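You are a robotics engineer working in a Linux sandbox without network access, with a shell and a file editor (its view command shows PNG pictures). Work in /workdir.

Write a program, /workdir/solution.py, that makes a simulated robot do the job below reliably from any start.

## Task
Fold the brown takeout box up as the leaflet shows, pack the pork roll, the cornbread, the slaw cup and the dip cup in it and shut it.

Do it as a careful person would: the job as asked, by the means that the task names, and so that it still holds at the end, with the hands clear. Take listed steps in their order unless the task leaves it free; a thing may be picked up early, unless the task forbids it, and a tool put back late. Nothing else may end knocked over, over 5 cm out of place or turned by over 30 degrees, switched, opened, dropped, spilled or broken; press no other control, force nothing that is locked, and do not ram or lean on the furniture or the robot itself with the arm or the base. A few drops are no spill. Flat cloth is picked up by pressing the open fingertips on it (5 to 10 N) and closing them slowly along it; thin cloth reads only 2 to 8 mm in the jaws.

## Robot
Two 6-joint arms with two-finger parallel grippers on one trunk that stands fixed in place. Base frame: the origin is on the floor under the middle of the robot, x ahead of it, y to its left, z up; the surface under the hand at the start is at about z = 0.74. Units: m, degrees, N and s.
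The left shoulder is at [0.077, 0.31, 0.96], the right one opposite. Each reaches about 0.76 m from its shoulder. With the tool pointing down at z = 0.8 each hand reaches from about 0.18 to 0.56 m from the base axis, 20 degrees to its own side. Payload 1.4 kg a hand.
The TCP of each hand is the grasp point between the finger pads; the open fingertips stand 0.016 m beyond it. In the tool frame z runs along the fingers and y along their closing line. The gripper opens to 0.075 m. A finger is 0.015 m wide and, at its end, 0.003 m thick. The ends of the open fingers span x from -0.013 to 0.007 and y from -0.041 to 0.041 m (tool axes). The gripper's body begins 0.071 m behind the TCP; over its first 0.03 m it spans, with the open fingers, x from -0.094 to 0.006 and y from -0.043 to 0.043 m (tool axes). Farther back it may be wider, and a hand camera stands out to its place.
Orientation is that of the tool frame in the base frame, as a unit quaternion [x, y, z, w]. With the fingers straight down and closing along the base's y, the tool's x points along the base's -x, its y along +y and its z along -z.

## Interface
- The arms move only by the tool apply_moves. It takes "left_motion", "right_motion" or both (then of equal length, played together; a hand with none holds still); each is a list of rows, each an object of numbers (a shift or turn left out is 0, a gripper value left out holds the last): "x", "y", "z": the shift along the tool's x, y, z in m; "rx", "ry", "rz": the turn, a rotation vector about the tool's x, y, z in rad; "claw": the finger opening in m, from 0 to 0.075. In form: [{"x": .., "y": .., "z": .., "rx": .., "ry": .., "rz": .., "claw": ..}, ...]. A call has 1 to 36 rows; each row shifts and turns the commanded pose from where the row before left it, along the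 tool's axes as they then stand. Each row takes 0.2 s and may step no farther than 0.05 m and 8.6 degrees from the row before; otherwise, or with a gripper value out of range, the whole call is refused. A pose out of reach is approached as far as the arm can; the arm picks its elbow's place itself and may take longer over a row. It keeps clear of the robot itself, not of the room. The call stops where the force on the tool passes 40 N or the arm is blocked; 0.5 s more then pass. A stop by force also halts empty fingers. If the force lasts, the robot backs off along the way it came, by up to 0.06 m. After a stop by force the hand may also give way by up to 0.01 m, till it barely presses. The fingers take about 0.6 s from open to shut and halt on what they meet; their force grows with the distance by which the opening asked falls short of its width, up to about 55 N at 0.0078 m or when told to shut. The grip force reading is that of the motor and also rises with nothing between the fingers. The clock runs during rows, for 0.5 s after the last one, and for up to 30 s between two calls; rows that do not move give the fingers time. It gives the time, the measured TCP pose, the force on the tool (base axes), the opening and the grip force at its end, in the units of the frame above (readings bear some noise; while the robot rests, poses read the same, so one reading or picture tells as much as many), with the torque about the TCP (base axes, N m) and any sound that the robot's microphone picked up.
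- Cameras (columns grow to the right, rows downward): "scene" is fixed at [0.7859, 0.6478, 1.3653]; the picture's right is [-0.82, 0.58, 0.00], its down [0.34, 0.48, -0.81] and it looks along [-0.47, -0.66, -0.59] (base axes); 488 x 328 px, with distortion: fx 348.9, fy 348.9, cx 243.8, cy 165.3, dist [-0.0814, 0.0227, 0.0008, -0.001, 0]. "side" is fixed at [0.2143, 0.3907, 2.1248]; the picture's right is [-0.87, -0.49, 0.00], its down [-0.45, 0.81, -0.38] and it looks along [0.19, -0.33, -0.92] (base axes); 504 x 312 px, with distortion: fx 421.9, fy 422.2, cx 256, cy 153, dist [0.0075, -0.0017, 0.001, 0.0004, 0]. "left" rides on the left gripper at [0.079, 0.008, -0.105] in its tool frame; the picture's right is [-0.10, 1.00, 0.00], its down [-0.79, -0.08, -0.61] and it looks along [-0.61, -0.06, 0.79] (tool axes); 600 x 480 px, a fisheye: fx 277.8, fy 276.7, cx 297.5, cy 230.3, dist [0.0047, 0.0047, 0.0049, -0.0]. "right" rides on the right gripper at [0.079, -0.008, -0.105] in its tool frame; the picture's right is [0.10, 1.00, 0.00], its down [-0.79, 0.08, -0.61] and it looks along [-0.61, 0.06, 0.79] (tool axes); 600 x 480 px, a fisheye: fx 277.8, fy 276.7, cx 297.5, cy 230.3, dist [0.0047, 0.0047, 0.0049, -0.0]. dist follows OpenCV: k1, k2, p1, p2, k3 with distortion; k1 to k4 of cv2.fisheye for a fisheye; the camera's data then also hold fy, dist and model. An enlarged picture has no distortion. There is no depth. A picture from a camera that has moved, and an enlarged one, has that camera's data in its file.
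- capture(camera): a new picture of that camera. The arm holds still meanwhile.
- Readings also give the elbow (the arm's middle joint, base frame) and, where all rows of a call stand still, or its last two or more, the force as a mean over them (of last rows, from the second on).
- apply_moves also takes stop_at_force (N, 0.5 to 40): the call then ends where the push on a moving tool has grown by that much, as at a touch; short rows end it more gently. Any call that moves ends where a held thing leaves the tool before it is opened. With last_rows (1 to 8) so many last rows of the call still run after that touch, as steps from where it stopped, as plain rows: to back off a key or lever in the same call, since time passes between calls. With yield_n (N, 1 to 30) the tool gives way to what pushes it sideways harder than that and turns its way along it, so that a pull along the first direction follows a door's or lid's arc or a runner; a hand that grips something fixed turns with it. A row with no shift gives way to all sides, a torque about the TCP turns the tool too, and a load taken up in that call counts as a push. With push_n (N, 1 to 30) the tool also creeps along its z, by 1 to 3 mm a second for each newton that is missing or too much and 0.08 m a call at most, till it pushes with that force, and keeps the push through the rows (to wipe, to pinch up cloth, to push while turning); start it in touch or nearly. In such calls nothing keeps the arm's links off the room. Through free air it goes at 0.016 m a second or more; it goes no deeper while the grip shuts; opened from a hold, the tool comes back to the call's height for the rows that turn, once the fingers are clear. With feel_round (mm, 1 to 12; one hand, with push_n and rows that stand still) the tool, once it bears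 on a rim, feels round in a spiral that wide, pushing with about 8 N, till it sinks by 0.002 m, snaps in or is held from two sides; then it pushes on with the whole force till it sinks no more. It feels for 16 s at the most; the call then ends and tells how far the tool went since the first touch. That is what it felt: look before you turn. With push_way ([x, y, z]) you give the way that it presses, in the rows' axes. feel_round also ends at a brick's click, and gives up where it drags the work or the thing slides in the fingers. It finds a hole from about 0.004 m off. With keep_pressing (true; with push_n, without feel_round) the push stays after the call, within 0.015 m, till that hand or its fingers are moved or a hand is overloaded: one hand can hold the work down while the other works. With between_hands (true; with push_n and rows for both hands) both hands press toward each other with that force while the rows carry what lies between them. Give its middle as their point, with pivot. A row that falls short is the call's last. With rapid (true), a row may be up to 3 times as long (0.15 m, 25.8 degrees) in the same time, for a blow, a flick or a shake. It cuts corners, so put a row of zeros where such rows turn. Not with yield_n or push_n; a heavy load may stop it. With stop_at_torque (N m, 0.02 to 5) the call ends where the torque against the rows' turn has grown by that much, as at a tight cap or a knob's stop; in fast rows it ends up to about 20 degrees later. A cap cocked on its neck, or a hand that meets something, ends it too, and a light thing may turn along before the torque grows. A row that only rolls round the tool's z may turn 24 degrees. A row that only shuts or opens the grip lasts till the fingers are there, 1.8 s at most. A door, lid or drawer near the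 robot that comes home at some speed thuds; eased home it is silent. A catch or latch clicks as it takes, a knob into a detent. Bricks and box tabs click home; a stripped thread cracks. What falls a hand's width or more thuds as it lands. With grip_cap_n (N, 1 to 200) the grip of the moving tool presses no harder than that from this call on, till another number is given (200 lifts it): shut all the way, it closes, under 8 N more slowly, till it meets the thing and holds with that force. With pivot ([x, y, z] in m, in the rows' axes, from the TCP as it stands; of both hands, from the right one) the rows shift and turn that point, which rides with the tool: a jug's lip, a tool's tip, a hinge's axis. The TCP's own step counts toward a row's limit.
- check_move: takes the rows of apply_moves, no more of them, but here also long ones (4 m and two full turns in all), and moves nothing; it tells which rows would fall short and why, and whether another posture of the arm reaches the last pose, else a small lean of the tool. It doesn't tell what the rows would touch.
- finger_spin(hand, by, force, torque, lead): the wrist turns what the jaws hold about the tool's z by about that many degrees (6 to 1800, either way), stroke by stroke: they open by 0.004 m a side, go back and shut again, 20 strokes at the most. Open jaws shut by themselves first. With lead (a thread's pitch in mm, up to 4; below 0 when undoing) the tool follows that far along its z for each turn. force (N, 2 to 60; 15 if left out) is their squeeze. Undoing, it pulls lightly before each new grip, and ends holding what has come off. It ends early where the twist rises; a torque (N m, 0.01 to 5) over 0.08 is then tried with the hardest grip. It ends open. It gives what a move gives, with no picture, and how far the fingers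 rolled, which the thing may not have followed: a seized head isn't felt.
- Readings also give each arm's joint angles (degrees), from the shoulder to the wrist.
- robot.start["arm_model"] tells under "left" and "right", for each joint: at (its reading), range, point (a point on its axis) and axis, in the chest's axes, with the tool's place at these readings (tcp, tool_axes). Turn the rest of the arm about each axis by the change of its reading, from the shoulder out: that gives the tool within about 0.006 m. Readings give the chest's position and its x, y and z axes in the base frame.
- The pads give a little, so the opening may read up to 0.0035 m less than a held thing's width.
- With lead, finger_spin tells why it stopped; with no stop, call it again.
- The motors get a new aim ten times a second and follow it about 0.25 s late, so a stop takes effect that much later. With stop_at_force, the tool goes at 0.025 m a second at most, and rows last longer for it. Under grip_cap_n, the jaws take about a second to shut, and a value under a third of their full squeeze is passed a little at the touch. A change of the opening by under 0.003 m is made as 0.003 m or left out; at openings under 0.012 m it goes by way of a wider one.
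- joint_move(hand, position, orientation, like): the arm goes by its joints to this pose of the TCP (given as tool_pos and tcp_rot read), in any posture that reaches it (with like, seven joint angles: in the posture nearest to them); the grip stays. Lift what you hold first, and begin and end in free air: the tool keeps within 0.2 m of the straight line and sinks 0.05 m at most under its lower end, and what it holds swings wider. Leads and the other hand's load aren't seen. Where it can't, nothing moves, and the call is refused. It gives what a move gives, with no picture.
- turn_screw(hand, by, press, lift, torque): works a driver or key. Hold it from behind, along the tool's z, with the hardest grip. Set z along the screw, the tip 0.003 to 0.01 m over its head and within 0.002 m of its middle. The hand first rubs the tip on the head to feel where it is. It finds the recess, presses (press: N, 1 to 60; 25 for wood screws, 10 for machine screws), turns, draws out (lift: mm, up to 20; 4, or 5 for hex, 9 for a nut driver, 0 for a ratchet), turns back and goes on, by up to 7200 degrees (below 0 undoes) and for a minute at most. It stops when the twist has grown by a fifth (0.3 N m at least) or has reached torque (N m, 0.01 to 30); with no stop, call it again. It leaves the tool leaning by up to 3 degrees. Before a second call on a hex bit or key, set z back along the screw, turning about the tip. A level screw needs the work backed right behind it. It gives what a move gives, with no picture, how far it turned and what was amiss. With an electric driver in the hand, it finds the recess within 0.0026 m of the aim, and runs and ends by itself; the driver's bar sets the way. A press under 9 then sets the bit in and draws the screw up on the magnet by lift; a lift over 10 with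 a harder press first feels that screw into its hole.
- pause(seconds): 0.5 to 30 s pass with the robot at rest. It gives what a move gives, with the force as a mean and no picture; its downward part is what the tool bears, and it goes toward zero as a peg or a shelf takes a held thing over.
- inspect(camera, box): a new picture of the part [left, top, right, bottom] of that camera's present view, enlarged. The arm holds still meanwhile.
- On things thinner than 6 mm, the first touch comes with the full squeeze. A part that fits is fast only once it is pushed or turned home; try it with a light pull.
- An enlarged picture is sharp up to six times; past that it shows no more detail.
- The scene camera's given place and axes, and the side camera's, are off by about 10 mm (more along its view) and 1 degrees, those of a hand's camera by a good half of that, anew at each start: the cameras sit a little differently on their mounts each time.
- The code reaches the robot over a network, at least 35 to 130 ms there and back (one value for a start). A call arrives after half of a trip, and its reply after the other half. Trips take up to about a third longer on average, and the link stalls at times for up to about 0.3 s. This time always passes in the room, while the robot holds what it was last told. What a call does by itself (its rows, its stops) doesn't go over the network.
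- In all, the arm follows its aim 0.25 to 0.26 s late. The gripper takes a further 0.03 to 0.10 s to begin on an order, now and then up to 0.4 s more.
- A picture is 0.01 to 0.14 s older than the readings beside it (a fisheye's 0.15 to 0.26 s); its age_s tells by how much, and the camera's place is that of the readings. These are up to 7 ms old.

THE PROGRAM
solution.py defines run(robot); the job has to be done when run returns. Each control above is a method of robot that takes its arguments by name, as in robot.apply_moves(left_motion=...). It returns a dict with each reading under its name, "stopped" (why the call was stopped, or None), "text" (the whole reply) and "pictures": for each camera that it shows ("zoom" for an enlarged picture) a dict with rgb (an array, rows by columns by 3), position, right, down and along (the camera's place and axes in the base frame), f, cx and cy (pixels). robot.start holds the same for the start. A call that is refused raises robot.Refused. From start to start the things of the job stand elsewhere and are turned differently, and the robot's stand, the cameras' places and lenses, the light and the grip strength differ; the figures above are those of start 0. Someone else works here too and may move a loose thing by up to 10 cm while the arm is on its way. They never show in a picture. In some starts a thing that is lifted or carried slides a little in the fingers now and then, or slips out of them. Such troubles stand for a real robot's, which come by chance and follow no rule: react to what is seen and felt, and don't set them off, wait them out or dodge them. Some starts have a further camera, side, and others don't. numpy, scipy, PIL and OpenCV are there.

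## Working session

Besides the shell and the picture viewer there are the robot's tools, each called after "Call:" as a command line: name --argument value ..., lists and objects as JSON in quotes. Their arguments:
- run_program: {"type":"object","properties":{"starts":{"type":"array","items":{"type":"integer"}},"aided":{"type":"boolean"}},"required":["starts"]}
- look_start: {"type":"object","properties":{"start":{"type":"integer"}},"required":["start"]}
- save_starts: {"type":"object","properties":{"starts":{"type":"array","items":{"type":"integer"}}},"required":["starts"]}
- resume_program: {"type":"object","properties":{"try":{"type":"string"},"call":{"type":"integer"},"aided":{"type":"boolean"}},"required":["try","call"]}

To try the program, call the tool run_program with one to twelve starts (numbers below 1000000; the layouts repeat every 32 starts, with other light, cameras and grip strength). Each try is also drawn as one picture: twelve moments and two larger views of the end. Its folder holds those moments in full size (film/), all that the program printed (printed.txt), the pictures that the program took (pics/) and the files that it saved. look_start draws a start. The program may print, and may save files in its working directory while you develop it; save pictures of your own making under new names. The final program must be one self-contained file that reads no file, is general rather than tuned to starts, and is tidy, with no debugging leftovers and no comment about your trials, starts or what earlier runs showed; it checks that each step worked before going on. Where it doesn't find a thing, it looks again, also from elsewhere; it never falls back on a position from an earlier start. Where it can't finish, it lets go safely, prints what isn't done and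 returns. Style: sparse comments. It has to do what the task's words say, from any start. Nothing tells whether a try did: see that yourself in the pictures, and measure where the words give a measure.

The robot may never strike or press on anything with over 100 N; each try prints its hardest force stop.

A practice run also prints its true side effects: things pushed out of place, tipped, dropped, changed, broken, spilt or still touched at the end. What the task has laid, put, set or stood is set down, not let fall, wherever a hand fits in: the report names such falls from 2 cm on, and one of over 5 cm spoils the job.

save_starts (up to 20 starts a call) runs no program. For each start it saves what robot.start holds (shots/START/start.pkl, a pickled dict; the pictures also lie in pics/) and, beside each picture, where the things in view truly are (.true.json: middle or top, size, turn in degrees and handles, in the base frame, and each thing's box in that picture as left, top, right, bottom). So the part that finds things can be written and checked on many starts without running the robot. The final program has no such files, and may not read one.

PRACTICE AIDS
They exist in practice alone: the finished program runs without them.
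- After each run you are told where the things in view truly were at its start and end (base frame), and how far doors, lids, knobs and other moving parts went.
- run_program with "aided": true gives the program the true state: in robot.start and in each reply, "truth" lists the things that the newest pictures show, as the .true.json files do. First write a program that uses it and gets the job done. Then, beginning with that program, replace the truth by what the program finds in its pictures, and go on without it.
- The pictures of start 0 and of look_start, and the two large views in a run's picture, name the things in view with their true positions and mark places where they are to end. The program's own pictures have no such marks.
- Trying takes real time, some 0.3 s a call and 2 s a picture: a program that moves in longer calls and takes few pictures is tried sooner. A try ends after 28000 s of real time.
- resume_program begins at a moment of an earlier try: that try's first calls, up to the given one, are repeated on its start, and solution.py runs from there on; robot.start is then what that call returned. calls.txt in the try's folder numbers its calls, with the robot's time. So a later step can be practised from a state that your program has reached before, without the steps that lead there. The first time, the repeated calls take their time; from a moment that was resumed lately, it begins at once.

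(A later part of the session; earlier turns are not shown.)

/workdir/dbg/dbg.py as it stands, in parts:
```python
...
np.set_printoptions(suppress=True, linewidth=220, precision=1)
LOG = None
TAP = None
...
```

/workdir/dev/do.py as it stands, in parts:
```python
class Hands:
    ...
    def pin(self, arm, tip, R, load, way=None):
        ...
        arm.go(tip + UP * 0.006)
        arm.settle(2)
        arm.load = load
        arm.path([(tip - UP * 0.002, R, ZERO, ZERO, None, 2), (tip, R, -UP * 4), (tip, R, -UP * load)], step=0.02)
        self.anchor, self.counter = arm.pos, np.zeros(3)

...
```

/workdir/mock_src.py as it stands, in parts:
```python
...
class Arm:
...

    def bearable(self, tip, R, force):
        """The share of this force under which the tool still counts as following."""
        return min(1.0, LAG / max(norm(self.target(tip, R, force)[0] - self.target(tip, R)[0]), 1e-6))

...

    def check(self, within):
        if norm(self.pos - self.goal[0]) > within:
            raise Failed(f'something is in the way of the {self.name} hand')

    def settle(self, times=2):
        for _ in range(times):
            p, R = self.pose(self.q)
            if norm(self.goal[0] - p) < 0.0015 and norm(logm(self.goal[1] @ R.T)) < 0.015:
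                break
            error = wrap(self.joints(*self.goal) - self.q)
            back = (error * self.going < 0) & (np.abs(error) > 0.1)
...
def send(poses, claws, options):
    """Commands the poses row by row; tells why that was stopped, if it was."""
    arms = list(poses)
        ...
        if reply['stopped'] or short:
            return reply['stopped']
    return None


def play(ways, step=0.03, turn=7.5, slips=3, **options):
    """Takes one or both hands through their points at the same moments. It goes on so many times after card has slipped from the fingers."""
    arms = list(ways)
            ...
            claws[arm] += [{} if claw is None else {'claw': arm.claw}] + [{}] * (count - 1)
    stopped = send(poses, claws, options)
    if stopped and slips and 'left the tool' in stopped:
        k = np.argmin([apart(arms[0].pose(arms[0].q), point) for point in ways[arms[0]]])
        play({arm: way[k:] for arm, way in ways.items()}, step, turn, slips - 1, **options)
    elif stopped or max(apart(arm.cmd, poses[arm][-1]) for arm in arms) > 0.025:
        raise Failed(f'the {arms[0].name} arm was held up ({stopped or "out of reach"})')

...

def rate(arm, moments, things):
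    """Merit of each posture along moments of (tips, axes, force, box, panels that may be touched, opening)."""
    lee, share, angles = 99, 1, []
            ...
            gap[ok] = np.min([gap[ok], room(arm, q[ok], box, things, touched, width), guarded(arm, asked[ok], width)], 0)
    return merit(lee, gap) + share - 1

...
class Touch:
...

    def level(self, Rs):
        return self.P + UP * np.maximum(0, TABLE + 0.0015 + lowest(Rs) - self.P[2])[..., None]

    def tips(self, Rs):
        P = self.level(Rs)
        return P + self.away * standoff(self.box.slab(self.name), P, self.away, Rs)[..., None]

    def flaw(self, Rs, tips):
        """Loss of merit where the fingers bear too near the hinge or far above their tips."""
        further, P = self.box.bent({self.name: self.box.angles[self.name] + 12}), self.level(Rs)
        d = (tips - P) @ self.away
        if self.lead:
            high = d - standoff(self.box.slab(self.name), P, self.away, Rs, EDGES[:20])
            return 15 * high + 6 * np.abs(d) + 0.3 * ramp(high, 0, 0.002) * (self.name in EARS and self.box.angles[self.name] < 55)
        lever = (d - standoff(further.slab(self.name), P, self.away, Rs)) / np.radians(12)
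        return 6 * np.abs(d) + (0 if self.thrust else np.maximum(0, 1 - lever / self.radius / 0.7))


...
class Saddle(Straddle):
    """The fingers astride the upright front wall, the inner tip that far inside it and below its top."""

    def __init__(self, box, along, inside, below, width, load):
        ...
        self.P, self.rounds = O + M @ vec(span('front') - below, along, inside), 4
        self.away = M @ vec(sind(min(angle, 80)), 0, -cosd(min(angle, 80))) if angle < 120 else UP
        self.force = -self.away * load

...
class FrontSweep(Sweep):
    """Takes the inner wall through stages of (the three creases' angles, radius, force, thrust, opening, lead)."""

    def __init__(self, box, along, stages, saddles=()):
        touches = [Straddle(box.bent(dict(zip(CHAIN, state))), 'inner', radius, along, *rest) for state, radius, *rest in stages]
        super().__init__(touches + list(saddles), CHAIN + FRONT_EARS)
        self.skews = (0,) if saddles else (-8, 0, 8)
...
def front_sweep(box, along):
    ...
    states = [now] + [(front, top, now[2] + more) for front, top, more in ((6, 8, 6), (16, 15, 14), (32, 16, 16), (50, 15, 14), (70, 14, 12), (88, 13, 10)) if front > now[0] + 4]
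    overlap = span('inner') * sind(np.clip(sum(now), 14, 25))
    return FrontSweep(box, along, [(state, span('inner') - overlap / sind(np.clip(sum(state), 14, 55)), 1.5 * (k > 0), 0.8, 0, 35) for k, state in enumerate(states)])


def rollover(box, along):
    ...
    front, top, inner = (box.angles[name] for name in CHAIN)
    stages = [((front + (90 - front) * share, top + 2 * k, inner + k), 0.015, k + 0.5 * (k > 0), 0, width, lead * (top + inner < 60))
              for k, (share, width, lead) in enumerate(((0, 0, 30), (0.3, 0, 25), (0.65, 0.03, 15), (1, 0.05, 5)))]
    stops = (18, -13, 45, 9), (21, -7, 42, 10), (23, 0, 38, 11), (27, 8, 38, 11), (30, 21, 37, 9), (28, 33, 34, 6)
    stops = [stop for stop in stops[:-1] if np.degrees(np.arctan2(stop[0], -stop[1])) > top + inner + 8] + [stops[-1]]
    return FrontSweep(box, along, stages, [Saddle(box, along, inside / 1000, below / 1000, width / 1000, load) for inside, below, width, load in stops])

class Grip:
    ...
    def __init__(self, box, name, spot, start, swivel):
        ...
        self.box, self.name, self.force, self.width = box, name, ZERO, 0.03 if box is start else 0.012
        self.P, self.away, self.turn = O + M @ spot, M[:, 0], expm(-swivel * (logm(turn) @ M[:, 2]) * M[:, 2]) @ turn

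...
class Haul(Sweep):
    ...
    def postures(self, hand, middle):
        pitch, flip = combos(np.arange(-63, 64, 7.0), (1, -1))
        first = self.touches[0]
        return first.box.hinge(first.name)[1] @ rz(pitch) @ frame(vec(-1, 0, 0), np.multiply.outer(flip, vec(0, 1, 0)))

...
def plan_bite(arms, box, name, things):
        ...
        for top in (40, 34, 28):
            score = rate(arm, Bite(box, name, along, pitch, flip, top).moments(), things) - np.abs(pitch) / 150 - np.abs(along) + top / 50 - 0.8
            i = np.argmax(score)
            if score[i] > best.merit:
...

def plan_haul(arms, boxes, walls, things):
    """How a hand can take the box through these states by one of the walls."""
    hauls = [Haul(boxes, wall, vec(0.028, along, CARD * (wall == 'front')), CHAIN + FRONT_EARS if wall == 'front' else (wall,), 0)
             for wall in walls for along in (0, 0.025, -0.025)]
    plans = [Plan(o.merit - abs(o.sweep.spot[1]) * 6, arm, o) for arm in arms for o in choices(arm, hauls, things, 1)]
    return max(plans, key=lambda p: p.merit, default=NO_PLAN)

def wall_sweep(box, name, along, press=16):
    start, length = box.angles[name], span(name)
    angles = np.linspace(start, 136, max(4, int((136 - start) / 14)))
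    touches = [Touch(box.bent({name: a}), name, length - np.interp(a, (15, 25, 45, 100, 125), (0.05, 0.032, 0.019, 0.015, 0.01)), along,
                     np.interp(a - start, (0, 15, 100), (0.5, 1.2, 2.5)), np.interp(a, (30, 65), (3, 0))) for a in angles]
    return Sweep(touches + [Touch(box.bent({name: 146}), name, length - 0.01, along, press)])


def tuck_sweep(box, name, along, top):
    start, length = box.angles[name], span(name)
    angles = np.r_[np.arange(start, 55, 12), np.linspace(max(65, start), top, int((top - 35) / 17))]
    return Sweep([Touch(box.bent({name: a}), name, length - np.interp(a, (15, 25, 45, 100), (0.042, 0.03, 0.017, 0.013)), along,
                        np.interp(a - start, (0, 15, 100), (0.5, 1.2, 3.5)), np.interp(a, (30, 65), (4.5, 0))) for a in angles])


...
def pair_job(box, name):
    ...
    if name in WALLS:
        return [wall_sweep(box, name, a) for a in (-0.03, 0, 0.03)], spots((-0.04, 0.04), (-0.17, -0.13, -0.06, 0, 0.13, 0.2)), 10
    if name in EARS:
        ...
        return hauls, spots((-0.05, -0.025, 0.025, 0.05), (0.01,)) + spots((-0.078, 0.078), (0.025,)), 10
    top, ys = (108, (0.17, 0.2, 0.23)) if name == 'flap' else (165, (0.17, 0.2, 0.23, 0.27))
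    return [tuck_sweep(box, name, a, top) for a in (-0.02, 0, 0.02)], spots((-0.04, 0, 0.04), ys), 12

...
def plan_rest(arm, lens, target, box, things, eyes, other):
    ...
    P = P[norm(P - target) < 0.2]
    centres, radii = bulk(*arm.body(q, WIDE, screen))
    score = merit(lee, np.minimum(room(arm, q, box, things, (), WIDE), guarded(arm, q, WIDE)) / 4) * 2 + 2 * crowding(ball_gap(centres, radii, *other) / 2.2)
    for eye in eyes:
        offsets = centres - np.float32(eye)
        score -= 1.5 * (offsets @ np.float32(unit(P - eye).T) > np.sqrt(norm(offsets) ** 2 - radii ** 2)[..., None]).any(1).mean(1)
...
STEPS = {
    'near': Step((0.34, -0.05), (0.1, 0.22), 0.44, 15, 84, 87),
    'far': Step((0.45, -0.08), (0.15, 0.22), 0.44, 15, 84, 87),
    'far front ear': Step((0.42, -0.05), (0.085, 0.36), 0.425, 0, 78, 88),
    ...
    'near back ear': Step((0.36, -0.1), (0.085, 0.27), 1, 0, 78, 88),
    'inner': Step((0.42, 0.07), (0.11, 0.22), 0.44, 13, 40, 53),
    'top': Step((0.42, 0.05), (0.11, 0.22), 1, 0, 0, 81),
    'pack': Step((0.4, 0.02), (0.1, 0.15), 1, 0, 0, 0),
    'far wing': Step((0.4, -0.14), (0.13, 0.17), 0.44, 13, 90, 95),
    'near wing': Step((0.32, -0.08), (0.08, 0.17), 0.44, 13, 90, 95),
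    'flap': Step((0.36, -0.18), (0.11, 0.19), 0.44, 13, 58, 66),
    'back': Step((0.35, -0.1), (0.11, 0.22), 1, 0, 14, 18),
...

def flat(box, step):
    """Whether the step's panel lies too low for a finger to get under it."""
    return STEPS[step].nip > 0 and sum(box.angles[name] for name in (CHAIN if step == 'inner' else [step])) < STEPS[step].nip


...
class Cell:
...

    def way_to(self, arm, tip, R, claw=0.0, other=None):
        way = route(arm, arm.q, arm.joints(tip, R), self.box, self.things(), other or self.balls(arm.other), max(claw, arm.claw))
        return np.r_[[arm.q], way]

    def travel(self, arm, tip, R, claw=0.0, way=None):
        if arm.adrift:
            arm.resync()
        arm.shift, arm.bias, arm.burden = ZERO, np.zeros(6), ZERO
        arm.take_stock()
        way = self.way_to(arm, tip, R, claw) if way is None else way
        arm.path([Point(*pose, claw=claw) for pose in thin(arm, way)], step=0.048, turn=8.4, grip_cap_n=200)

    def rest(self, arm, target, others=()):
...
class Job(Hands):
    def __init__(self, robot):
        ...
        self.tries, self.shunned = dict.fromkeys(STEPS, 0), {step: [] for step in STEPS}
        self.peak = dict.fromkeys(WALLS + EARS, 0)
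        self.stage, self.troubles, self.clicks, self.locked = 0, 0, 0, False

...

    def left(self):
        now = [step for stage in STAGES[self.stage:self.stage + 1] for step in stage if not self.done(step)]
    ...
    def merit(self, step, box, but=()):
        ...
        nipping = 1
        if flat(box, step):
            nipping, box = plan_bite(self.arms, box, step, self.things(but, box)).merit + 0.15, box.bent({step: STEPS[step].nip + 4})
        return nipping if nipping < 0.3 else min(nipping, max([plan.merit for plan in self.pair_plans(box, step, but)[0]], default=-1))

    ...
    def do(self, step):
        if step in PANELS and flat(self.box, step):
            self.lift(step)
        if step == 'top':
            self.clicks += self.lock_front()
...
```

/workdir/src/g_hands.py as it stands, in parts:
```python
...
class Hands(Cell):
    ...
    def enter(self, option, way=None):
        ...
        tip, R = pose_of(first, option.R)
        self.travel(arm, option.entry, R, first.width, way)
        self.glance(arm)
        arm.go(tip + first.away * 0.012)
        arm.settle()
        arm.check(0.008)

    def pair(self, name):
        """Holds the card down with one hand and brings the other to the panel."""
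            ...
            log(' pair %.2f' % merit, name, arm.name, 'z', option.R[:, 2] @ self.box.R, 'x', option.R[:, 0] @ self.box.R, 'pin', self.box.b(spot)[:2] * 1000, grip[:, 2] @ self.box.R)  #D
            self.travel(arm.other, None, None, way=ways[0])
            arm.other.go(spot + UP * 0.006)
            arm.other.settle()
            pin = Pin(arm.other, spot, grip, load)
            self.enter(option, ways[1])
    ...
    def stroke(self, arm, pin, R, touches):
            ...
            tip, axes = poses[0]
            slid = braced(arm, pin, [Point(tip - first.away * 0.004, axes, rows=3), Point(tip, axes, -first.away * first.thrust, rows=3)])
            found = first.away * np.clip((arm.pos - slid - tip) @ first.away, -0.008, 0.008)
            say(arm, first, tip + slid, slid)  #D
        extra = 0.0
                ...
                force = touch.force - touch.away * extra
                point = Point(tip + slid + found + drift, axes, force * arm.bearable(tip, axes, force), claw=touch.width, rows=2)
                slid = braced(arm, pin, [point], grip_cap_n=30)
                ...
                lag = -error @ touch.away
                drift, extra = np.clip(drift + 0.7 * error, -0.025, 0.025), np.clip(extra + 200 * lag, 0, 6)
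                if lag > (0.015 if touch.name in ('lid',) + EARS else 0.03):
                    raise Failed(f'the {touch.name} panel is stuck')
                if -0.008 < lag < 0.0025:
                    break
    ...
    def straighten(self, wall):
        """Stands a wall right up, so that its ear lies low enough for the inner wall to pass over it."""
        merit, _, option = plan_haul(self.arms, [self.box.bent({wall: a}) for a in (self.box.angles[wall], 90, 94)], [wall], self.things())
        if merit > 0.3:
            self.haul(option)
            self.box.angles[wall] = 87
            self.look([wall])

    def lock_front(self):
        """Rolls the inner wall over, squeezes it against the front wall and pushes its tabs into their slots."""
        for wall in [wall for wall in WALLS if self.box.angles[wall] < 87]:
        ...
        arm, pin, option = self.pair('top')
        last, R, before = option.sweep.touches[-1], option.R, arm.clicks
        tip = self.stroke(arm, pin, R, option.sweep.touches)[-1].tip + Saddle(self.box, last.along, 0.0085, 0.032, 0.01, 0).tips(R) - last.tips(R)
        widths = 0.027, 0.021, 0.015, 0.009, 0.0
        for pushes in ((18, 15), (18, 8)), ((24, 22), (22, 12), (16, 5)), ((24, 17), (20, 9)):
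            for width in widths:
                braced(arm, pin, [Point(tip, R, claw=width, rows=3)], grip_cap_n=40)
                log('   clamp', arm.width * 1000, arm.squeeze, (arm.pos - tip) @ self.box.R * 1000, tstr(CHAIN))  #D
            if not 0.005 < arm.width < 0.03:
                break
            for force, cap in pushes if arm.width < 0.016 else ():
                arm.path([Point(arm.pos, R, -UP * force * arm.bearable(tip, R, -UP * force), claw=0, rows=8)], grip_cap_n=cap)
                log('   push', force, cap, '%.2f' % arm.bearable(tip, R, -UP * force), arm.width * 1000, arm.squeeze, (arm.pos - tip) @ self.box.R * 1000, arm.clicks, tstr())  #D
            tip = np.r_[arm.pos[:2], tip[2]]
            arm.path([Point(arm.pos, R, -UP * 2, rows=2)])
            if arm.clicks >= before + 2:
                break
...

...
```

```bash
cd /workdir; cp -r src src_096; cat ed.py; cat > /tmp/e1.py <<'E'
from ed import sub
# --- arm
sub('d','''    def bearable(self, tip, R, force):
        """The share of this force under which the tool still counts as following."""
        return min(1.0, LAG / max(''','''    def bearable(self, tip, R, force, lag=LAG):
        """The share of this force under which the tool still counts as following."""
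        return min(1.0, lag / max(''')
sub('d','''    def check(self, within):
        if norm(self.pos - self.goal[0]) > within:
''','''    def check(self, within=0.013):
        if norm(self.pos - self.goal[0]) > within:
            log('   off by', (self.pos - self.goal[0]) * 1000, self.bias, self.going)  #D
''')
sub('d','''    def settle(self, times=2):
        for _ in range(times):
            p, R = self.pose(self.q)
            if norm(self.goal[0] - p) < 0.0015 and norm(logm(self.goal[1] @ R.T)) < 0.015:
                break
''','''    def settle(self, times=3):
        for k in range(times):
            p, R = self.pose(self.q)
            SETTLE.write(f'{TAP.n} {self.name} {k} {np.round((p - self.goal[0]) * 1000, 1)} {np.round(wrap(self.joints(*self.goal) - self.q), 2).tolist()} {np.round(self.going, 1)} {np.round(self.bias, 2).tolist()}\\n')  #D
            if norm(self.goal[0] - p) < 0.0015 + 0.0006 * k and norm(logm(self.goal[1] @ R.T)) < 0.015 + 0.005 * k:
                break
''')
sub('d','''    """Commands the poses row by row; tells why that was stopped, if it was."""''','''    """Commands the poses row by row; tells why that was stopped, if it was, and which hands fell short."""''')
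sub('d','''            return reply['stopped']
    return None
''','''            return reply['stopped'] or '', short
    return '', {}
''')
sub('d','''    stopped = send(poses, claws, options)
    if stopped and slips and 'left the tool' in stopped:
        k = np.argmin([apart(arms[0].pose(arms[0].q), point) for point in ways[arms[0]]])
        play({arm: way[k:] for arm, way in ways.items()}, step, turn, slips - 1, **options)
    elif stopped or max(apart(arm.cmd, poses[arm][-1]) for arm in arms) > 0.025:
''','''    stopped, short = send(poses, claws, options)
    if slips and ('left the tool' in stopped or not stopped and short and arms[0].name not in short):
        k = np.argmin([apart(arms[0].pose(arms[0].q), point) for point in ways[arms[0]]])
        play({arm: way[k:] for arm, way in ways.items() if arm.name not in short}, step, turn, slips - 1, **options)
    elif stopped or apart(arms[0].cmd, poses[arms[0]][-1]) > 0.025:
''')
sub('d','''It goes on so many times after card has slipped from the fingers."""''','''It goes on so many times after card has slipped from the fingers,
    or after the second hand has fallen short."""''')
# --- plan
sub('e','''        further, P = self.box.bent({self.name: self.box.angles[self.name] + 12}), self.level(Rs)
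        d = (tips - P) @ self.away
        if self.lead:
            high = d - standoff(self.box.slab(self.name), P, self.away, Rs, EDGES[:20])
            return 15 * high + 6 * np.abs(d) + 0.3 * ramp(high, 0, 0.002) * (self.name in EARS and self.box.angles[self.name] < 55)
        lever = (d - standoff(further.slab(self.name), P, self.away, Rs)) / np.radians(12)
        return 6 * np.abs(d) + (0 if self.thrust else np.maximum(0, 1 - lever / self.radius / 0.7))
''','''        angle, slab, P = self.box.angles[self.name], self.box.slab(self.name), self.level(Rs)
        d = (tips - P) @ self.away
        if self.lead:
            high = d - standoff(slab, P, self.away, Rs, EDGES[:20])
            return 15 * high + 6 * np.abs(d) + 0.3 * ramp(high, 0, 0.002) * (self.name in EARS and angle < 55)
        if self.thrust:
            overhang = (standoff(slab, P - UP * 0.008, self.away, Rs) - d) / 0.008
            return 6 * np.abs(d) + np.maximum(0, overhang - 0.15 - angle / 100)
        lever = (d - standoff(self.box.bent({self.name: angle + 12}).slab(self.name), P, self.away, Rs)) / np.radians(12)
        return 6 * np.abs(d) + np.maximum(0, 1 - lever / self.radius / 0.7)
''')
sub('e','''"""Loss of merit where the fingers bear too near the hinge or far above their tips."""''','''"""Loss of merit where the fingers bear too near the hinge or far above their tips, or hang over an edge that they are to lift."""''')
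sub('e','''        self.away = M @ vec(sind(min(angle, 80)), 0, -cosd(min(angle, 80))) if angle < 120 else UP
''','''        self.away = M @ vec(sind(min(angle + 25, 88)), 0, -cosd(min(angle + 25, 88)))
''')
sub('e','''    """The fingers astride the upright front wall, the inner tip that far inside it and below its top."""''','''    """The fingers astride the upright front wall, the inner tip that far inside it and below its top.
    It presses steeply, since a front wall that is pushed inward swings the ears into the inner wall's way."""''')
sub('e','''    """Takes the inner wall through stages of (the three creases' angles, radius, force, thrust, opening, lead)."""

    def __init__(self, box, along, stages, saddles=()):
        touches = [Straddle(box.bent(dict(zip(CHAIN, state))), 'inner', radius, along, *rest) for state, radius, *rest in stages]
''','''    """Takes the inner wall through stages of (the three creases' angles, the touched panel, radius, force, thrust, opening, lead)."""

    def __init__(self, box, along, stages, saddles=()):
        touches = [Straddle(box.bent(dict(zip(CHAIN, state))), name, radius, along, *rest) for state, name, radius, *rest in stages]
''')
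sub('e','''    overlap = span('inner') * sind(np.clip(sum(now), 14, 25))
    return FrontSweep(box, along, [(state, span('inner') - overlap / sind(np.clip(sum(state), 14, 55)), 1.5 * (k > 0), 0.8, 0, 35) for k, state in enumerate(states)])
''','''    under = span('inner') * sind(np.clip(sum(now), 5, 25)) + 0.001
    radii = [span('inner') - np.interp(sum(state), (60, 110), (under, max(under, 0.015))) / sind(np.clip(sum(state), 5, 55)) for state in states]
    return FrontSweep(box, along, [(state, 'inner', radius, 1.2 * (k > 0), np.interp(sum(state), (30, 90), (2.5, 0.5)), 0, 35) for k, (state, radius) in enumerate(zip(states, radii))])
''')
sub('e','''    stages = [((front + (90 - front) * share, top + 2 * k, inner + k), 0.015, k + 0.5 * (k > 0), 0, width, lead * (top + inner < 60))
              for k, (share, width, lead) in enumerate(((0, 0, 30), (0.3, 0, 25), (0.65, 0.03, 15), (1, 0.05, 5)))]
    stops = (18, -13, 45, 9), (21, -7, 42, 10), (23, 0, 38, 11), (27, 8, 38, 11), (30, 21, 37, 9), (28, 33, 34, 6)
    stops = [stop for stop in stops[:-1] if np.degrees(np.arctan2(stop[0], -stop[1])) > top + inner + 8] + [stops[-1]]
''','''    hooked = top + inner > 60
    stages = [((front + (90 - front) * share, top + 2 * k, inner + k), *(('front', 0.046) if hooked else ('inner', 0.015)), k, 0, width, lead)
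              for k, (share, width, lead) in enumerate(((0, 0, 30), (0.3, 0, 25), (0.65, 0.03, 15), (1, 0.05, 5)))]
    stops = (17, -13, 45, 9), (20, -7, 42, 10), (23, 0, 38, 11), (27, 8, 38, 10), (30, 21, 37, 8)
    stops = [(-1, -6, 50, 3), (8, -8, 48, 5)] * hooked + [stop for stop in stops if np.degrees(np.arctan2(stop[0], -stop[1])) > top + inner + 8]
    stops += [(31, 33, 37, 5), (31, 43, 37, 3)]
''')
sub('e','''        self.P, self.away, self.turn = O + M @ spot, M[:, 0], expm(''','''        self.P, self.away, self.turn = O + M @ spot, M @ hor(azimuth(UP @ M)), expm(''')
sub('e','''        first = self.touches[0]
        return first.box.hinge(first.name)[1] @ rz(pitch) @ frame(''','''        M = self.touches[0].box.hinge(self.touches[0].name)[1]
        return M @ rz(azimuth(UP @ M) + pitch) @ frame(''')
sub('e','''def plan_haul(arms, boxes, walls, things):
    """How a hand can take the box through these states by one of the walls."""
    hauls = [Haul(boxes, wall, vec(0.028, along, CARD * (wall == 'front')), CHAIN + FRONT_EARS if wall == 'front' else (wall,), 0)
             for wall in walls for along in (0, 0.025, -0.025)]
''','''def plan_haul(arms, boxes, panels, things):
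    """How a hand can take the box through these states by one of the upright panels."""
    hauls = [Haul(boxes, name, vec(0.028, along, CARD * (name == 'front')), CHAIN + FRONT_EARS if name == 'front' else (name,), 0)
             for name in panels for along in ((0.004 * np.sign(boxes[0].hinge(name)[1][2, 1]),) if name in EARS else (0, 0.025, -0.025))]
''')
sub('e','''def wall_sweep(box, name, along, press=16):
    start, length = box.angles[name], span(name)
    angles = np.linspace(start, 136, max(4, int((136 - start) / 14)))
    touches = [Touch(box.bent({name: a}), name, length - np.interp(a, (15, 25, 45, 100, 125), (0.05, 0.032, 0.019, 0.015, 0.01)), along,
                     np.interp(a - start, (0, 15, 100), (0.5, 1.2, 2.5)), np.interp(a, (30, 65), (3, 0))) for a in angles]
    return Sweep(touches + [Touch(box.bent({name: 146}), name, length - 0.01, along, press)])


def tuck_sweep(box, name, along, top):
    start, length = box.angles[name], span(name)
    angles = np.r_[np.arange(start, 55, 12), np.linspace(max(65, start), top, int((top - 35) / 17))]
    return Sweep([Touch(box.bent({name: a}), name, length - np.interp(a, (15, 25, 45, 100), (0.042, 0.03, 0.017, 0.013)), along,
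                        np.interp(a - start, (0, 15, 100), (0.5, 1.2, 3.5)), np.interp(a, (30, 65), (4.5, 0))) for a in angles])
''','''def lifting(box, name, along, top, force):
    """Touches that raise a panel by its edge, with the fingertip as far under it as it could get at first, and then turn it over."""
    start, length = box.angles[name], span(name)
    under = min(0.012, length * sind(start) + 0.0005)
    angles = np.r_[np.arange(start, 56, 13), np.linspace(max(67, start), top, int((top - 40) / 17))]
    return [Touch(box.bent({name: a}), name, length - np.interp(a, (55, 90, 125), (under, 0.015, 0.011)) / sind(np.clip(a, 1, 90)), along,
                  np.interp(a - start, (0, 15, 100), (0.5, 1.2, force)), np.interp(a, (28, 62), (4.5, 0))) for a in angles]


def wall_sweep(box, name, along):
    return Sweep(lifting(box, name, along, 136, 2.5) + [Touch(box.bent({name: 146}), name, span(name) - 0.01, along, 16)])
''')
sub('e','''(108, (0.17, 0.2, 0.23)) if name''','''(116, (0.17, 0.2, 0.23)) if name''')
sub('e','''    return [tuck_sweep(box, name, a, top) for a''','''    return [Sweep(lifting(box, name, a, top, 3.5)) for a''')
sub('e','''spots((-0.04, 0.04), (-0.17, -0.13, -0.06, 0, 0.13, 0.2)), 10''','''spots((-0.04, 0.04), (-0.17, -0.13, -0.06, 0, 0.13, 0.2)), 11''')
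sub('e','''    centres, radii = bulk(*arm.body(q, WIDE, screen))
    score = merit(lee, np.minimum(room(arm, q, box, things, (), WIDE), guarded(arm, q, WIDE)) / 4) * 2 + 2 * crowding(ball_gap(centres, radii, *other) / 2.2)
''','''    centres, radii = bulk(*arm.body(q, WIDE, screen))
    gap = np.minimum(ball_gap(centres, radii, *other), ball_gap(np.float32(tips + unit(tips - target) * 0.03)[:, None], np.float32([0.04]), *other))
    score = merit(lee, np.minimum(room(arm, q, box, things, (), WIDE), guarded(arm, q, WIDE)) / 4) * 2 + 2 * crowding(gap / 2.2)
''')
sub('e','''def rate(arm, moments, things):
    """Merit of each posture along moments of (tips, axes, force, box, panels that may be touched, opening)."""''','''def rate(arm, moments, things, stress=1.0):
    """Merit of each posture along moments of (tips, axes, force, box, panels that may be touched, opening); stress weighs a lack of force."""''')
sub('e','''    return merit(lee, gap) + share - 1''','''    return merit(lee, gap) + stress * (share - 1)''')
sub('e','''            score = rate(arm, Bite(box, name, along, pitch, flip, top).moments(), things) - np.abs(pitch) / 150 - np.abs(along) + top / 50 - 0.8
''','''            score = rate(arm, Bite(box, name, along, pitch, flip, top).moments(), things, 1.7 if name == 'inner' else 1)
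            score = score - np.abs(pitch) / 200 - np.abs(along) + top / 100 - 0.4
''')
sub('e',"0.44, 15, 84, 87),\n    'far'","0.44, 5, 84, 87),\n    'far'")
sub('e',"(0.15, 0.22), 0.44, 15, 84, 87)","(0.15, 0.22), 0.44, 5, 84, 87)")
sub('e',"0.44, 13, 40, 53)","0.42, 6, 40, 53)")
sub('e',"(0.13, 0.17), 0.44, 13, 90, 95)","(0.13, 0.17), 0.44, 6, 90, 95)")
sub('e',"(0.08, 0.17), 0.44, 13, 90, 95)","(0.08, 0.17), 0.44, 6, 90, 95)")
sub('e',"0.44, 13, 58, 66)","0.44, 6, 55, 64)")
sub('e','''def flat(box, step):
    """Whether the step's panel lies too low for a finger to get under it."""
    return STEPS[step].nip > 0 and sum(box.angles[name] for name in (CHAIN if step == 'inner' else [step])) < STEPS[step].nip
''','''def slope(box, name):
    return sum(box.angles[hinge] for hinge in (CHAIN if name == 'inner' else [name]))
''')
# --- hands
sub('g','''        arm.settle()
        arm.check(0.008)

    def pair(''','''        arm.settle()
        arm.check()

    def pair(''')
sub('g','''            self.travel(arm.other, None, None, way=ways[0])
            arm.other.go(spot + UP * 0.006)
            arm.other.settle()
''','''            self.follow(arm.other, ways[0])
            self.glance(arm.other)
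            arm.other.go(spot + UP * 0.006)
            arm.other.settle(2)
            arm.other.check()
''')
sub('g','''        self.travel(arm, option.entry, R, first.width, way)
''','''        self.follow(arm, self.way_to(arm, option.entry, R, first.width) if way is None else way, first.width)
''')
sub('f','''    def travel(self, arm, tip, R, claw=0.0, way=None):
        if arm.adrift:
            arm.resync()
        arm.shift, arm.bias, arm.burden = ZERO, np.zeros(6), ZERO
        arm.take_stock()
        way = self.way_to(arm, tip, R, claw) if way is None else way
        arm.path([Point(*pose, claw=claw) for pose in thin(arm, way)], step=0.048, turn=8.4, grip_cap_n=200)
''','''    def follow(self, arm, way, claw=0.0):
        if arm.adrift:
            arm.resync()
        arm.bias, arm.burden = np.zeros(6), ZERO
        arm.take_stock()
        arm.path([Point(*pose, claw=claw) for pose in thin(arm, way)], step=0.048, turn=8.4, grip_cap_n=200)

    def travel(self, arm, tip, R, claw=0.0):
        self.follow(arm, self.way_to(arm, tip, R, claw), claw)
''')
sub('f','''    def way_to(self, arm, tip, R, claw=0.0, other=None):
''','''    def way_to(self, arm, tip, R, claw=0.0, other=None):
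        arm.shift = ZERO
''')
sub('g','''            slid = braced(arm, pin, [Point(tip - first.away * 0.004, axes, rows=3), Point(tip, axes, -first.away * first.thrust, rows=3)])
            found = first.away * np.clip((arm.pos - slid - tip) @ first.away, -0.008, 0.008)
''','''            down = -UP * 1.5 * (tip[2] - lowest(axes) < TABLE + 0.003)
            slid = braced(arm, pin, [Point(tip - first.away * 0.004, axes, down, rows=3), Point(tip, axes, down - first.away * first.thrust, rows=3)])
            found = first.away * np.clip((arm.pos - slid - tip) @ first.away, -0.006, 0.008)
''')
sub('g','''force * arm.bearable(tip, axes, force), claw=touch.width, rows=2)''','''force * arm.bearable(tip, axes, force, LAG + 0.008 - norm(drift)), claw=touch.width, rows=2)''')
sub('g','''                drift, extra = np.clip(drift + 0.7 * error, -0.025, 0.025), np.clip(extra + 200 * lag, 0, 6)
                if lag > (0.015 if touch.name in ('lid',) + EARS else 0.03):
                    raise Failed(f'the {touch.name} panel is stuck')
''','''                drift, extra = touch.trim(np.clip(drift + 0.7 * error, -0.025, 0.025)), np.clip(extra + 200 * lag, 0, 6)
                if lag > (0.015 if touch.name in ('lid',) + EARS else 0.03):
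                    raise Failed(f'the {touch.name} panel is stuck')
                if lag < -0.012 and touch.thrust > 4:
                    raise Failed(f'the fingers have slipped over the edge of the {touch.name} panel')
''')
sub('e','''    def level(self, Rs):''','''    def trim(self, drift):
        return drift

    def level(self, Rs):''')
sub('e','''    def tips(self, Rs):
        return self.P + UP * lowest(Rs)[..., None] + self.outward(Rs)
''','''    def trim(self, drift):
        return drift - self.box.R[:, 1] * max(0, drift @ self.box.R[:, 1] - 0.005)

    def tips(self, Rs):
        return self.P + UP * lowest(Rs)[..., None] + self.outward(Rs)
''')
sub('g','''        merit, _, option = plan_haul(self.arms, [self.box.bent({wall: a}) for a in (self.box.angles[wall], 90, 94)], [wall], self.things())
        if merit > 0.3:
            self.haul(option)
            self.box.angles[wall] = 87
            self.look([wall])
''','''        boxes = [self.box.bent({wall: a}) for a in (self.box.angles[wall], 90, 95)]
        merit, _, option = plan_haul(self.arms, boxes, [name for name in WALLS + EARS if wall in lineage(name)], self.things())
        log(' straighten %.2f' % merit, wall)  #D
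        if merit > 0.2:
            self.haul(option)
            self.box.angles[wall] = 87
            self.look([wall])
''')
old=open('/workdir/src/g_hands.py').read()
a=old.index("        last, R, before = option.sweep.touches[-1]"); b=old.index("        self.box.angles.update(LOCKED)\n        arm.path([Point(arm.pos, R, claw=0.045")
sub('g',old[a:b],'''        last, R, before = option.sweep.touches[-1], option.R, arm.clicks
        tip = self.stroke(arm, pin, R, option.sweep.touches)[-1].tip + Saddle(self.box, last.along, 0.0085, 0.042, 0.01, 0).tips(R) - last.tips(R)
        for squeeze in 14, 10, 7, 12, 17, 5, 9:
            if not self.clamp(arm, pin, tip, R, squeeze):
                break
            tip = np.r_[arm.pos[:2], tip[2]]
            if arm.clicks < before + 2:
                arm.path([Point(tip, R, -UP * 22 * arm.bearable(tip, R, -UP * 22), rows=7)] * 2)
                log('   push %.2f' % arm.bearable(tip, R, -UP * 22), arm.width * 1000, arm.squeeze, (arm.pos - tip) @ self.box.R * 1000, arm.clicks, tstr())  #D
                arm.path([Point(arm.pos, R, -UP * 2, rows=3)])
            if arm.clicks >= before + 2:
                break
            arm.path([Point(arm.pos, R, claw=0.015, rows=3), Point(tip, R, rows=2)], grip_cap_n=200)
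            log('   eased', arm.width * 1000, (arm.pos - tip) @ self.box.R * 1000, tstr(CHAIN))  #D
''')
sub('g','''    def lock_front(self):
        """Rolls the inner wall over, squeezes it against the front wall and pushes its tabs into their slots."""''','''    def clamp(self, arm, pin, tip, R, squeeze):
        """Shuts the fingers on the front wall and its inner wall, no harder than it takes; tells whether these now lie together."""
        for cap in squeeze, squeeze + 6, 32, 50:
            braced(arm, pin, [Point(tip, R, claw=0, rows=8)], grip_cap_n=cap)
            log('   clamp', cap, arm.width * 1000, arm.squeeze, (arm.pos - tip) @ self.box.R * 1000, arm.clicks, tstr(CHAIN))  #D
            if arm.width < 0.0115:
                break
        return 0.005 < arm.width < 0.015

    def lock_front(self):
        """Rolls the inner wall over and draws its tabs down into their slots with a grip that is light enough to slide on the front wall."""''')
sub('g','''        arm.settle()
        arm.path([bite.point(roll, WIDE, -0.001, rows=2), bite.point(roll, WIDE, 0, 9, 0, share, rows=2)])
        arm.check(0.012)
''','''        arm.settle(2)
        arm.path([bite.point(roll, WIDE, -0.001, rows=2), bite.point(roll, WIDE, 0, 2.5, 0, share, rows=2), bite.point(roll, WIDE, 0, 9, 0, share, rows=2)])
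        arm.check()
''')
sub('g','''    def lift(self, name):
        """Nips a flat panel till it stands high enough for a finger to get under it."""
        arms = self.arms
        for attempt in range(7):
            if self.box.angles[name] >= STEPS[name].nip * min(1, 1.3 - 0.07 * attempt):
                arms[0].overloads = 0
                return
            merit, arm, bite = plan_bite(arms, self.box, name, self.things())
            if merit < 0.15:
                break
''','''    def lift(self, name, least):
        """Nips a flat panel till it stands high enough for a finger to get under it."""
        arms = self.arms
        for _ in range(4):
            merit, arm, bite = plan_bite(arms, self.box, name, self.things())
            if merit < 0.1 or slope(self.box, name) >= least:
                break
''')
sub('g','''            self.nip(arm, bite, max(15, NIP - 3 * arm.overloads))
            self.box.angles[name], arms = max(self.box.angles[name], 10), [arm]
            self.look([name], hands=arms)
        raise Failed(f'the {name} panel stays flat')
''','''            self.nip(arm, bite, max(17, NIP - 3 * arm.overloads))
            self.box.angles[name], arms = max(self.box.angles[name], 8), [arm]
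            self.look([name], hands=arms)
        arms[0].overloads = 0
        if slope(self.box, name) < STEPS[name].nip - 1:
            raise Failed(f'the {name} panel stays flat')
''')
sub('g','''        self.make_way(arm.other, option.balls)
        self.enter(option)
        arm.go(touches[0].P)
''','''        self.clear_for(arm, [(touch.P - touch.turn @ option.R[:, 2] * back, touch.turn @ option.R, ZERO) for touch in touches for back in (0, 0.06)])
        self.enter(option)
        arm.go(touches[0].P)
''')
sub('g','''        arm.settle(1)
        arm.check(0.008)
''','''        arm.settle(2)
        arm.check()
''')
sub('g','''            arm.settle(3)
            self.box.set''','''            arm.settle()
            self.box.set''')
sub('g','''        arm.go(tip + UP * 0.006)
        arm.settle()
''','''        arm.go(tip + UP * 0.006)
        arm.settle(2)
''')
sub('g','''            arm.settle()
            found = self.spot(''','''            arm.settle(2)
            found = self.spot(''')
sub('g','''            arm.settle()
            if arm.width < width - 0.008:''','''            arm.settle(2)
            if arm.width < width - 0.008:''')
sub('g','''        arm.settle()
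        arm.check(0.015)''' if 0 else '''"""Pulls the box along by a wall."""''','''"""Takes an upright panel through the option's states, and the box with it."""''')
# --- job
sub('h','''        self.peak = dict.fromkeys(WALLS + EARS, 0)
''','''        self.peak, self.least = dict.fromkeys(WALLS + EARS, 0), {step: rule.nip for step, rule in STEPS.items()}
''')
sub('h','''    def left(self):''','''    def flat(self, step, box):
        """Whether the step's panel lies too low for a finger to get under it."""
        return STEPS[step].nip > 0 and slope(box, step) < self.least[step]

    def left(self):''')
sub('h','''        if flat(box, step):
            nipping, box = plan_bite(self.arms, box, step, self.things(but, box)).merit + 0.15, box.bent({step: STEPS[step].nip + 4})
''','''        if self.flat(step, box):
            nipping, box = plan_bite(self.arms, box, step, self.things(but, box)).merit + 0.15, box.bent({step: self.least[step] + 4})
''')
sub('h','''        if step in PANELS and flat(self.box, step):
            self.lift(step)
''','''        if self.flat(step, self.box):
            self.lift(step, self.least[step])
        self.least[step] = min(14, self.least[step] + 5)
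''')
E
PYTHONPATH=. python3 /tmp/e1.py; sed -i 's/^LOG = None/LOG = None\nSETTLE = open("settle.txt", "w", buffering=1)/' dbg/dbg.py; python3 lint.py; grep -n 'flat(\|tuck_sweep\|travel(' src/*.py | cut -c1-150
```

```text
def sub(f,a,b,n=1):
    import glob
    f=glob.glob('/workdir/src/'+f+'*.py')[0] if '/' not in f else f
    s=open(f).read(); assert s.count(a)>=1,('missing',f,a); assert n==0 or s.count(a)==n,('count',f,a,s.count(a)); open(f,'w').write(s.replace(a,b))
unused ['name', 'rim_of', 'sides_of']
unused methods []
unused attrs {'squeeze'}
src/f_cell.py:45:    def travel(self, arm, tip, R, claw=0.0):
src/f_cell.py:51:        self.travel(arm, *arm.pose(q), arm.claw)
src/f_cell.py:98:                self.travel(arm, vec(0.27, y * SIDE[arm.name], 1.0), rz(-turn * SIDE[arm.name]) @ frame(lean(0, 15), hor(180)), WIDE)
src/f_cell.py:122:                    self.travel(arm, *arm.pose(q), WIDE)
src/g_hands.py:217:        self.travel(arm, *high[:2], WIDE)
src/g_hands.py:303:        self.travel(arm, stop.entry, stop.R)
src/g_hands.py:330:        self.travel(arm, tip + UP * 0.05, R, WIDE)
src/g_hands.py:371:            self.travel(arm, food.w(tip) + UP * 0.065, food.R @ R, food.wide)
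src/h_job.py:31:    def flat(self, step, box):
src/h_job.py:46:        if self.flat(step, box):
src/h_job.py:156:        if self.flat(step, self.box):
```

```bash
cd /workdir && wc -l src/*.py && cat x_mix.txt && python3 lint.py && cat mock.py
```

```text
   163 src/a_core.py
   355 src/b_model.py
   355 src/c_see.py
   233 src/d_arm.py
   748 src/e_plan.py
   202 src/f_cell.py
   430 src/g_hands.py
   224 src/h_job.py
  2710 total
TRIES = 3
TROUBLES = 6
HALT = lambda job, step: TAP.t > 1080
def EXTRA(job):
    global STAGES
    if layout_of(TAP.start) in (5, 9, 12, 21):
        STAGES = ('near',), ('pack',), LID_STEPS
    job.work()
unused ['name', 'rim_of', 'sides_of']
unused methods []
unused attrs {'squeeze'}
import sys, os, pickle, time
os.environ['OMP_NUM_THREADS']='1'; os.environ['OPENBLAS_NUM_THREADS']='1'
sys.path.insert(0,'/workdir')
import build
exec(compile(build.dev(),'/workdir/mock_src.py','exec')); open('/workdir/mock_src.py','w').write(build.dev())
LAY=pickle.load(open('/workdir/layouts.pkl','rb'))
def table_of(l):
    yaw=azimuth(l['outs'][0]); t=Table(yaw,np.full(4,9.0))
    for o,r in zip(l['outs'],l['reach']): t.reaches[np.argmax(t.outs@o)]=r
    k=np.argmin(np.abs(wrap(yaw+np.arange(0,360,90)-l['box'][2])))
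    return Table(yaw+90*k,np.roll(t.reaches,-k))
class Mock:
    class Refused(Exception): pass
    def __init__(s,n):
        s.start=pickle.load(open(f'/workdir/shots/{n if n!=31 else 63}/start.pkl','rb')); s.t=0; s.job=None; s.hold=None; s.rows=0
    def reply(s):
        r={'stopped':None,'text':'','t':s.t}
        fr=sys._getframe(); names=[]
        while fr: names.append(fr.f_code.co_name); fr=fr.f_back
        for a in s.job.arms:
            p,R=fk(a.name,a.joints(*a.goal)); w=a.claw; sq=0
            if a.claw==0 and 'carry' in names and 'hover' not in names: w=0.048
            if a.claw<0.01 and ('haul' in names or 'lock_front' in names) and 'travel' not in names and 'pair' not in names: w=0.01
            if 'nip' in names: sq=10
            r|={a.name+'_tool_pos':p-R@TIP,a.name+'_tcp_rot':Rot.from_matrix(R).as_quat(),a.name+'_gripper_width':w,a.name+'_finger_force':sq,a.name+'_joint angles':[0]*7}
        if 'lock_front' in names and s.cap==8: r['text']='left heard: click, click'
        return r
    def apply_moves(s,left_motion=None,right_motion=None,grip_cap_n=None):
        s.cap=grip_cap_n
        for m in (left_motion,right_motion):
            for r in m or []:
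                assert norm(vec(r['x'],r['y'],r['z']))<=0.05 and np.degrees(norm(vec(r['rx'],r['ry'],r['rz'])))<=8.6 and 0<=r.get('claw',0)<=0.075,r
        n=len(left_motion or right_motion); assert 1<=n<=36
        s.t+=0.2*n+0.65; s.rows+=n; return s.reply()
    def pause(s,seconds): s.t+=seconds; return s.reply()
class MJob(Job):
    def setup(s,l):
        s.box=Box(*l['box']); s.leaflet=Leaflet(*l['leaflet']); s.table=table_of(l); s.foods={k:Food(k,*v) for k,v in l['foods'].items()}; s.watch(); s.events=[]
    def shot(s,*a,**k): return None
    def look(s,turned=(),spread=0.0,hands=None):
        if not hands: s.watch()
        else: s.box.angles[turned[0]]+=4
    def glance(s,arm): pass
    def spot(s,name,shots,near,spread,floor=TABLE): return s.foods[name]
    def drag(s,arm,spot,stance,goal):
        s.events.append('D%.0f'%(norm(goal.c-s.box.c)*1000)); super().drag(arm,spot,stance,goal)
    def haul(s,o): c=s.box.c; super().haul(o); s.events.append('H%.0f'%(norm(c-s.box.c)*1000))
    def shelve(s,name,claimed): s.events.append('S:'+name[:4]); super().shelve(name,claimed)
    def do(s,step): super().do(step); s.events.append(abbr(step))
    def recover(s,step): s.events.append('!'+abbr(step).upper()); super().recover(step)
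def play_layout(n):
    global TAP,LOG,NOTES
    os.makedirs(f'/tmp/mock/{n}',exist_ok=True); os.chdir(f'/tmp/mock/{n}'); os.system('rm -f ck_*'); LOG=NOTES=None
    m=Mock(n); TAP=Tap(m); job=m.job=MJob(TAP); c=time.process_time(); res='ok'
    job.setup(LAY[n])
    try: job.work()
    except Failed as e: res='FAILED '+str(e)
    _print(n,res,'t %.0f calls %d cpu %.0f'%(m.t,TAP.n,time.process_time()-c),' '.join(job.events),flush=True)
    return job
if __name__=='__main__':
    for n in sys.argv[1:]:
        try: play_layout(int(n))
        except Exception: _print(n,traceback.format_exc())
```

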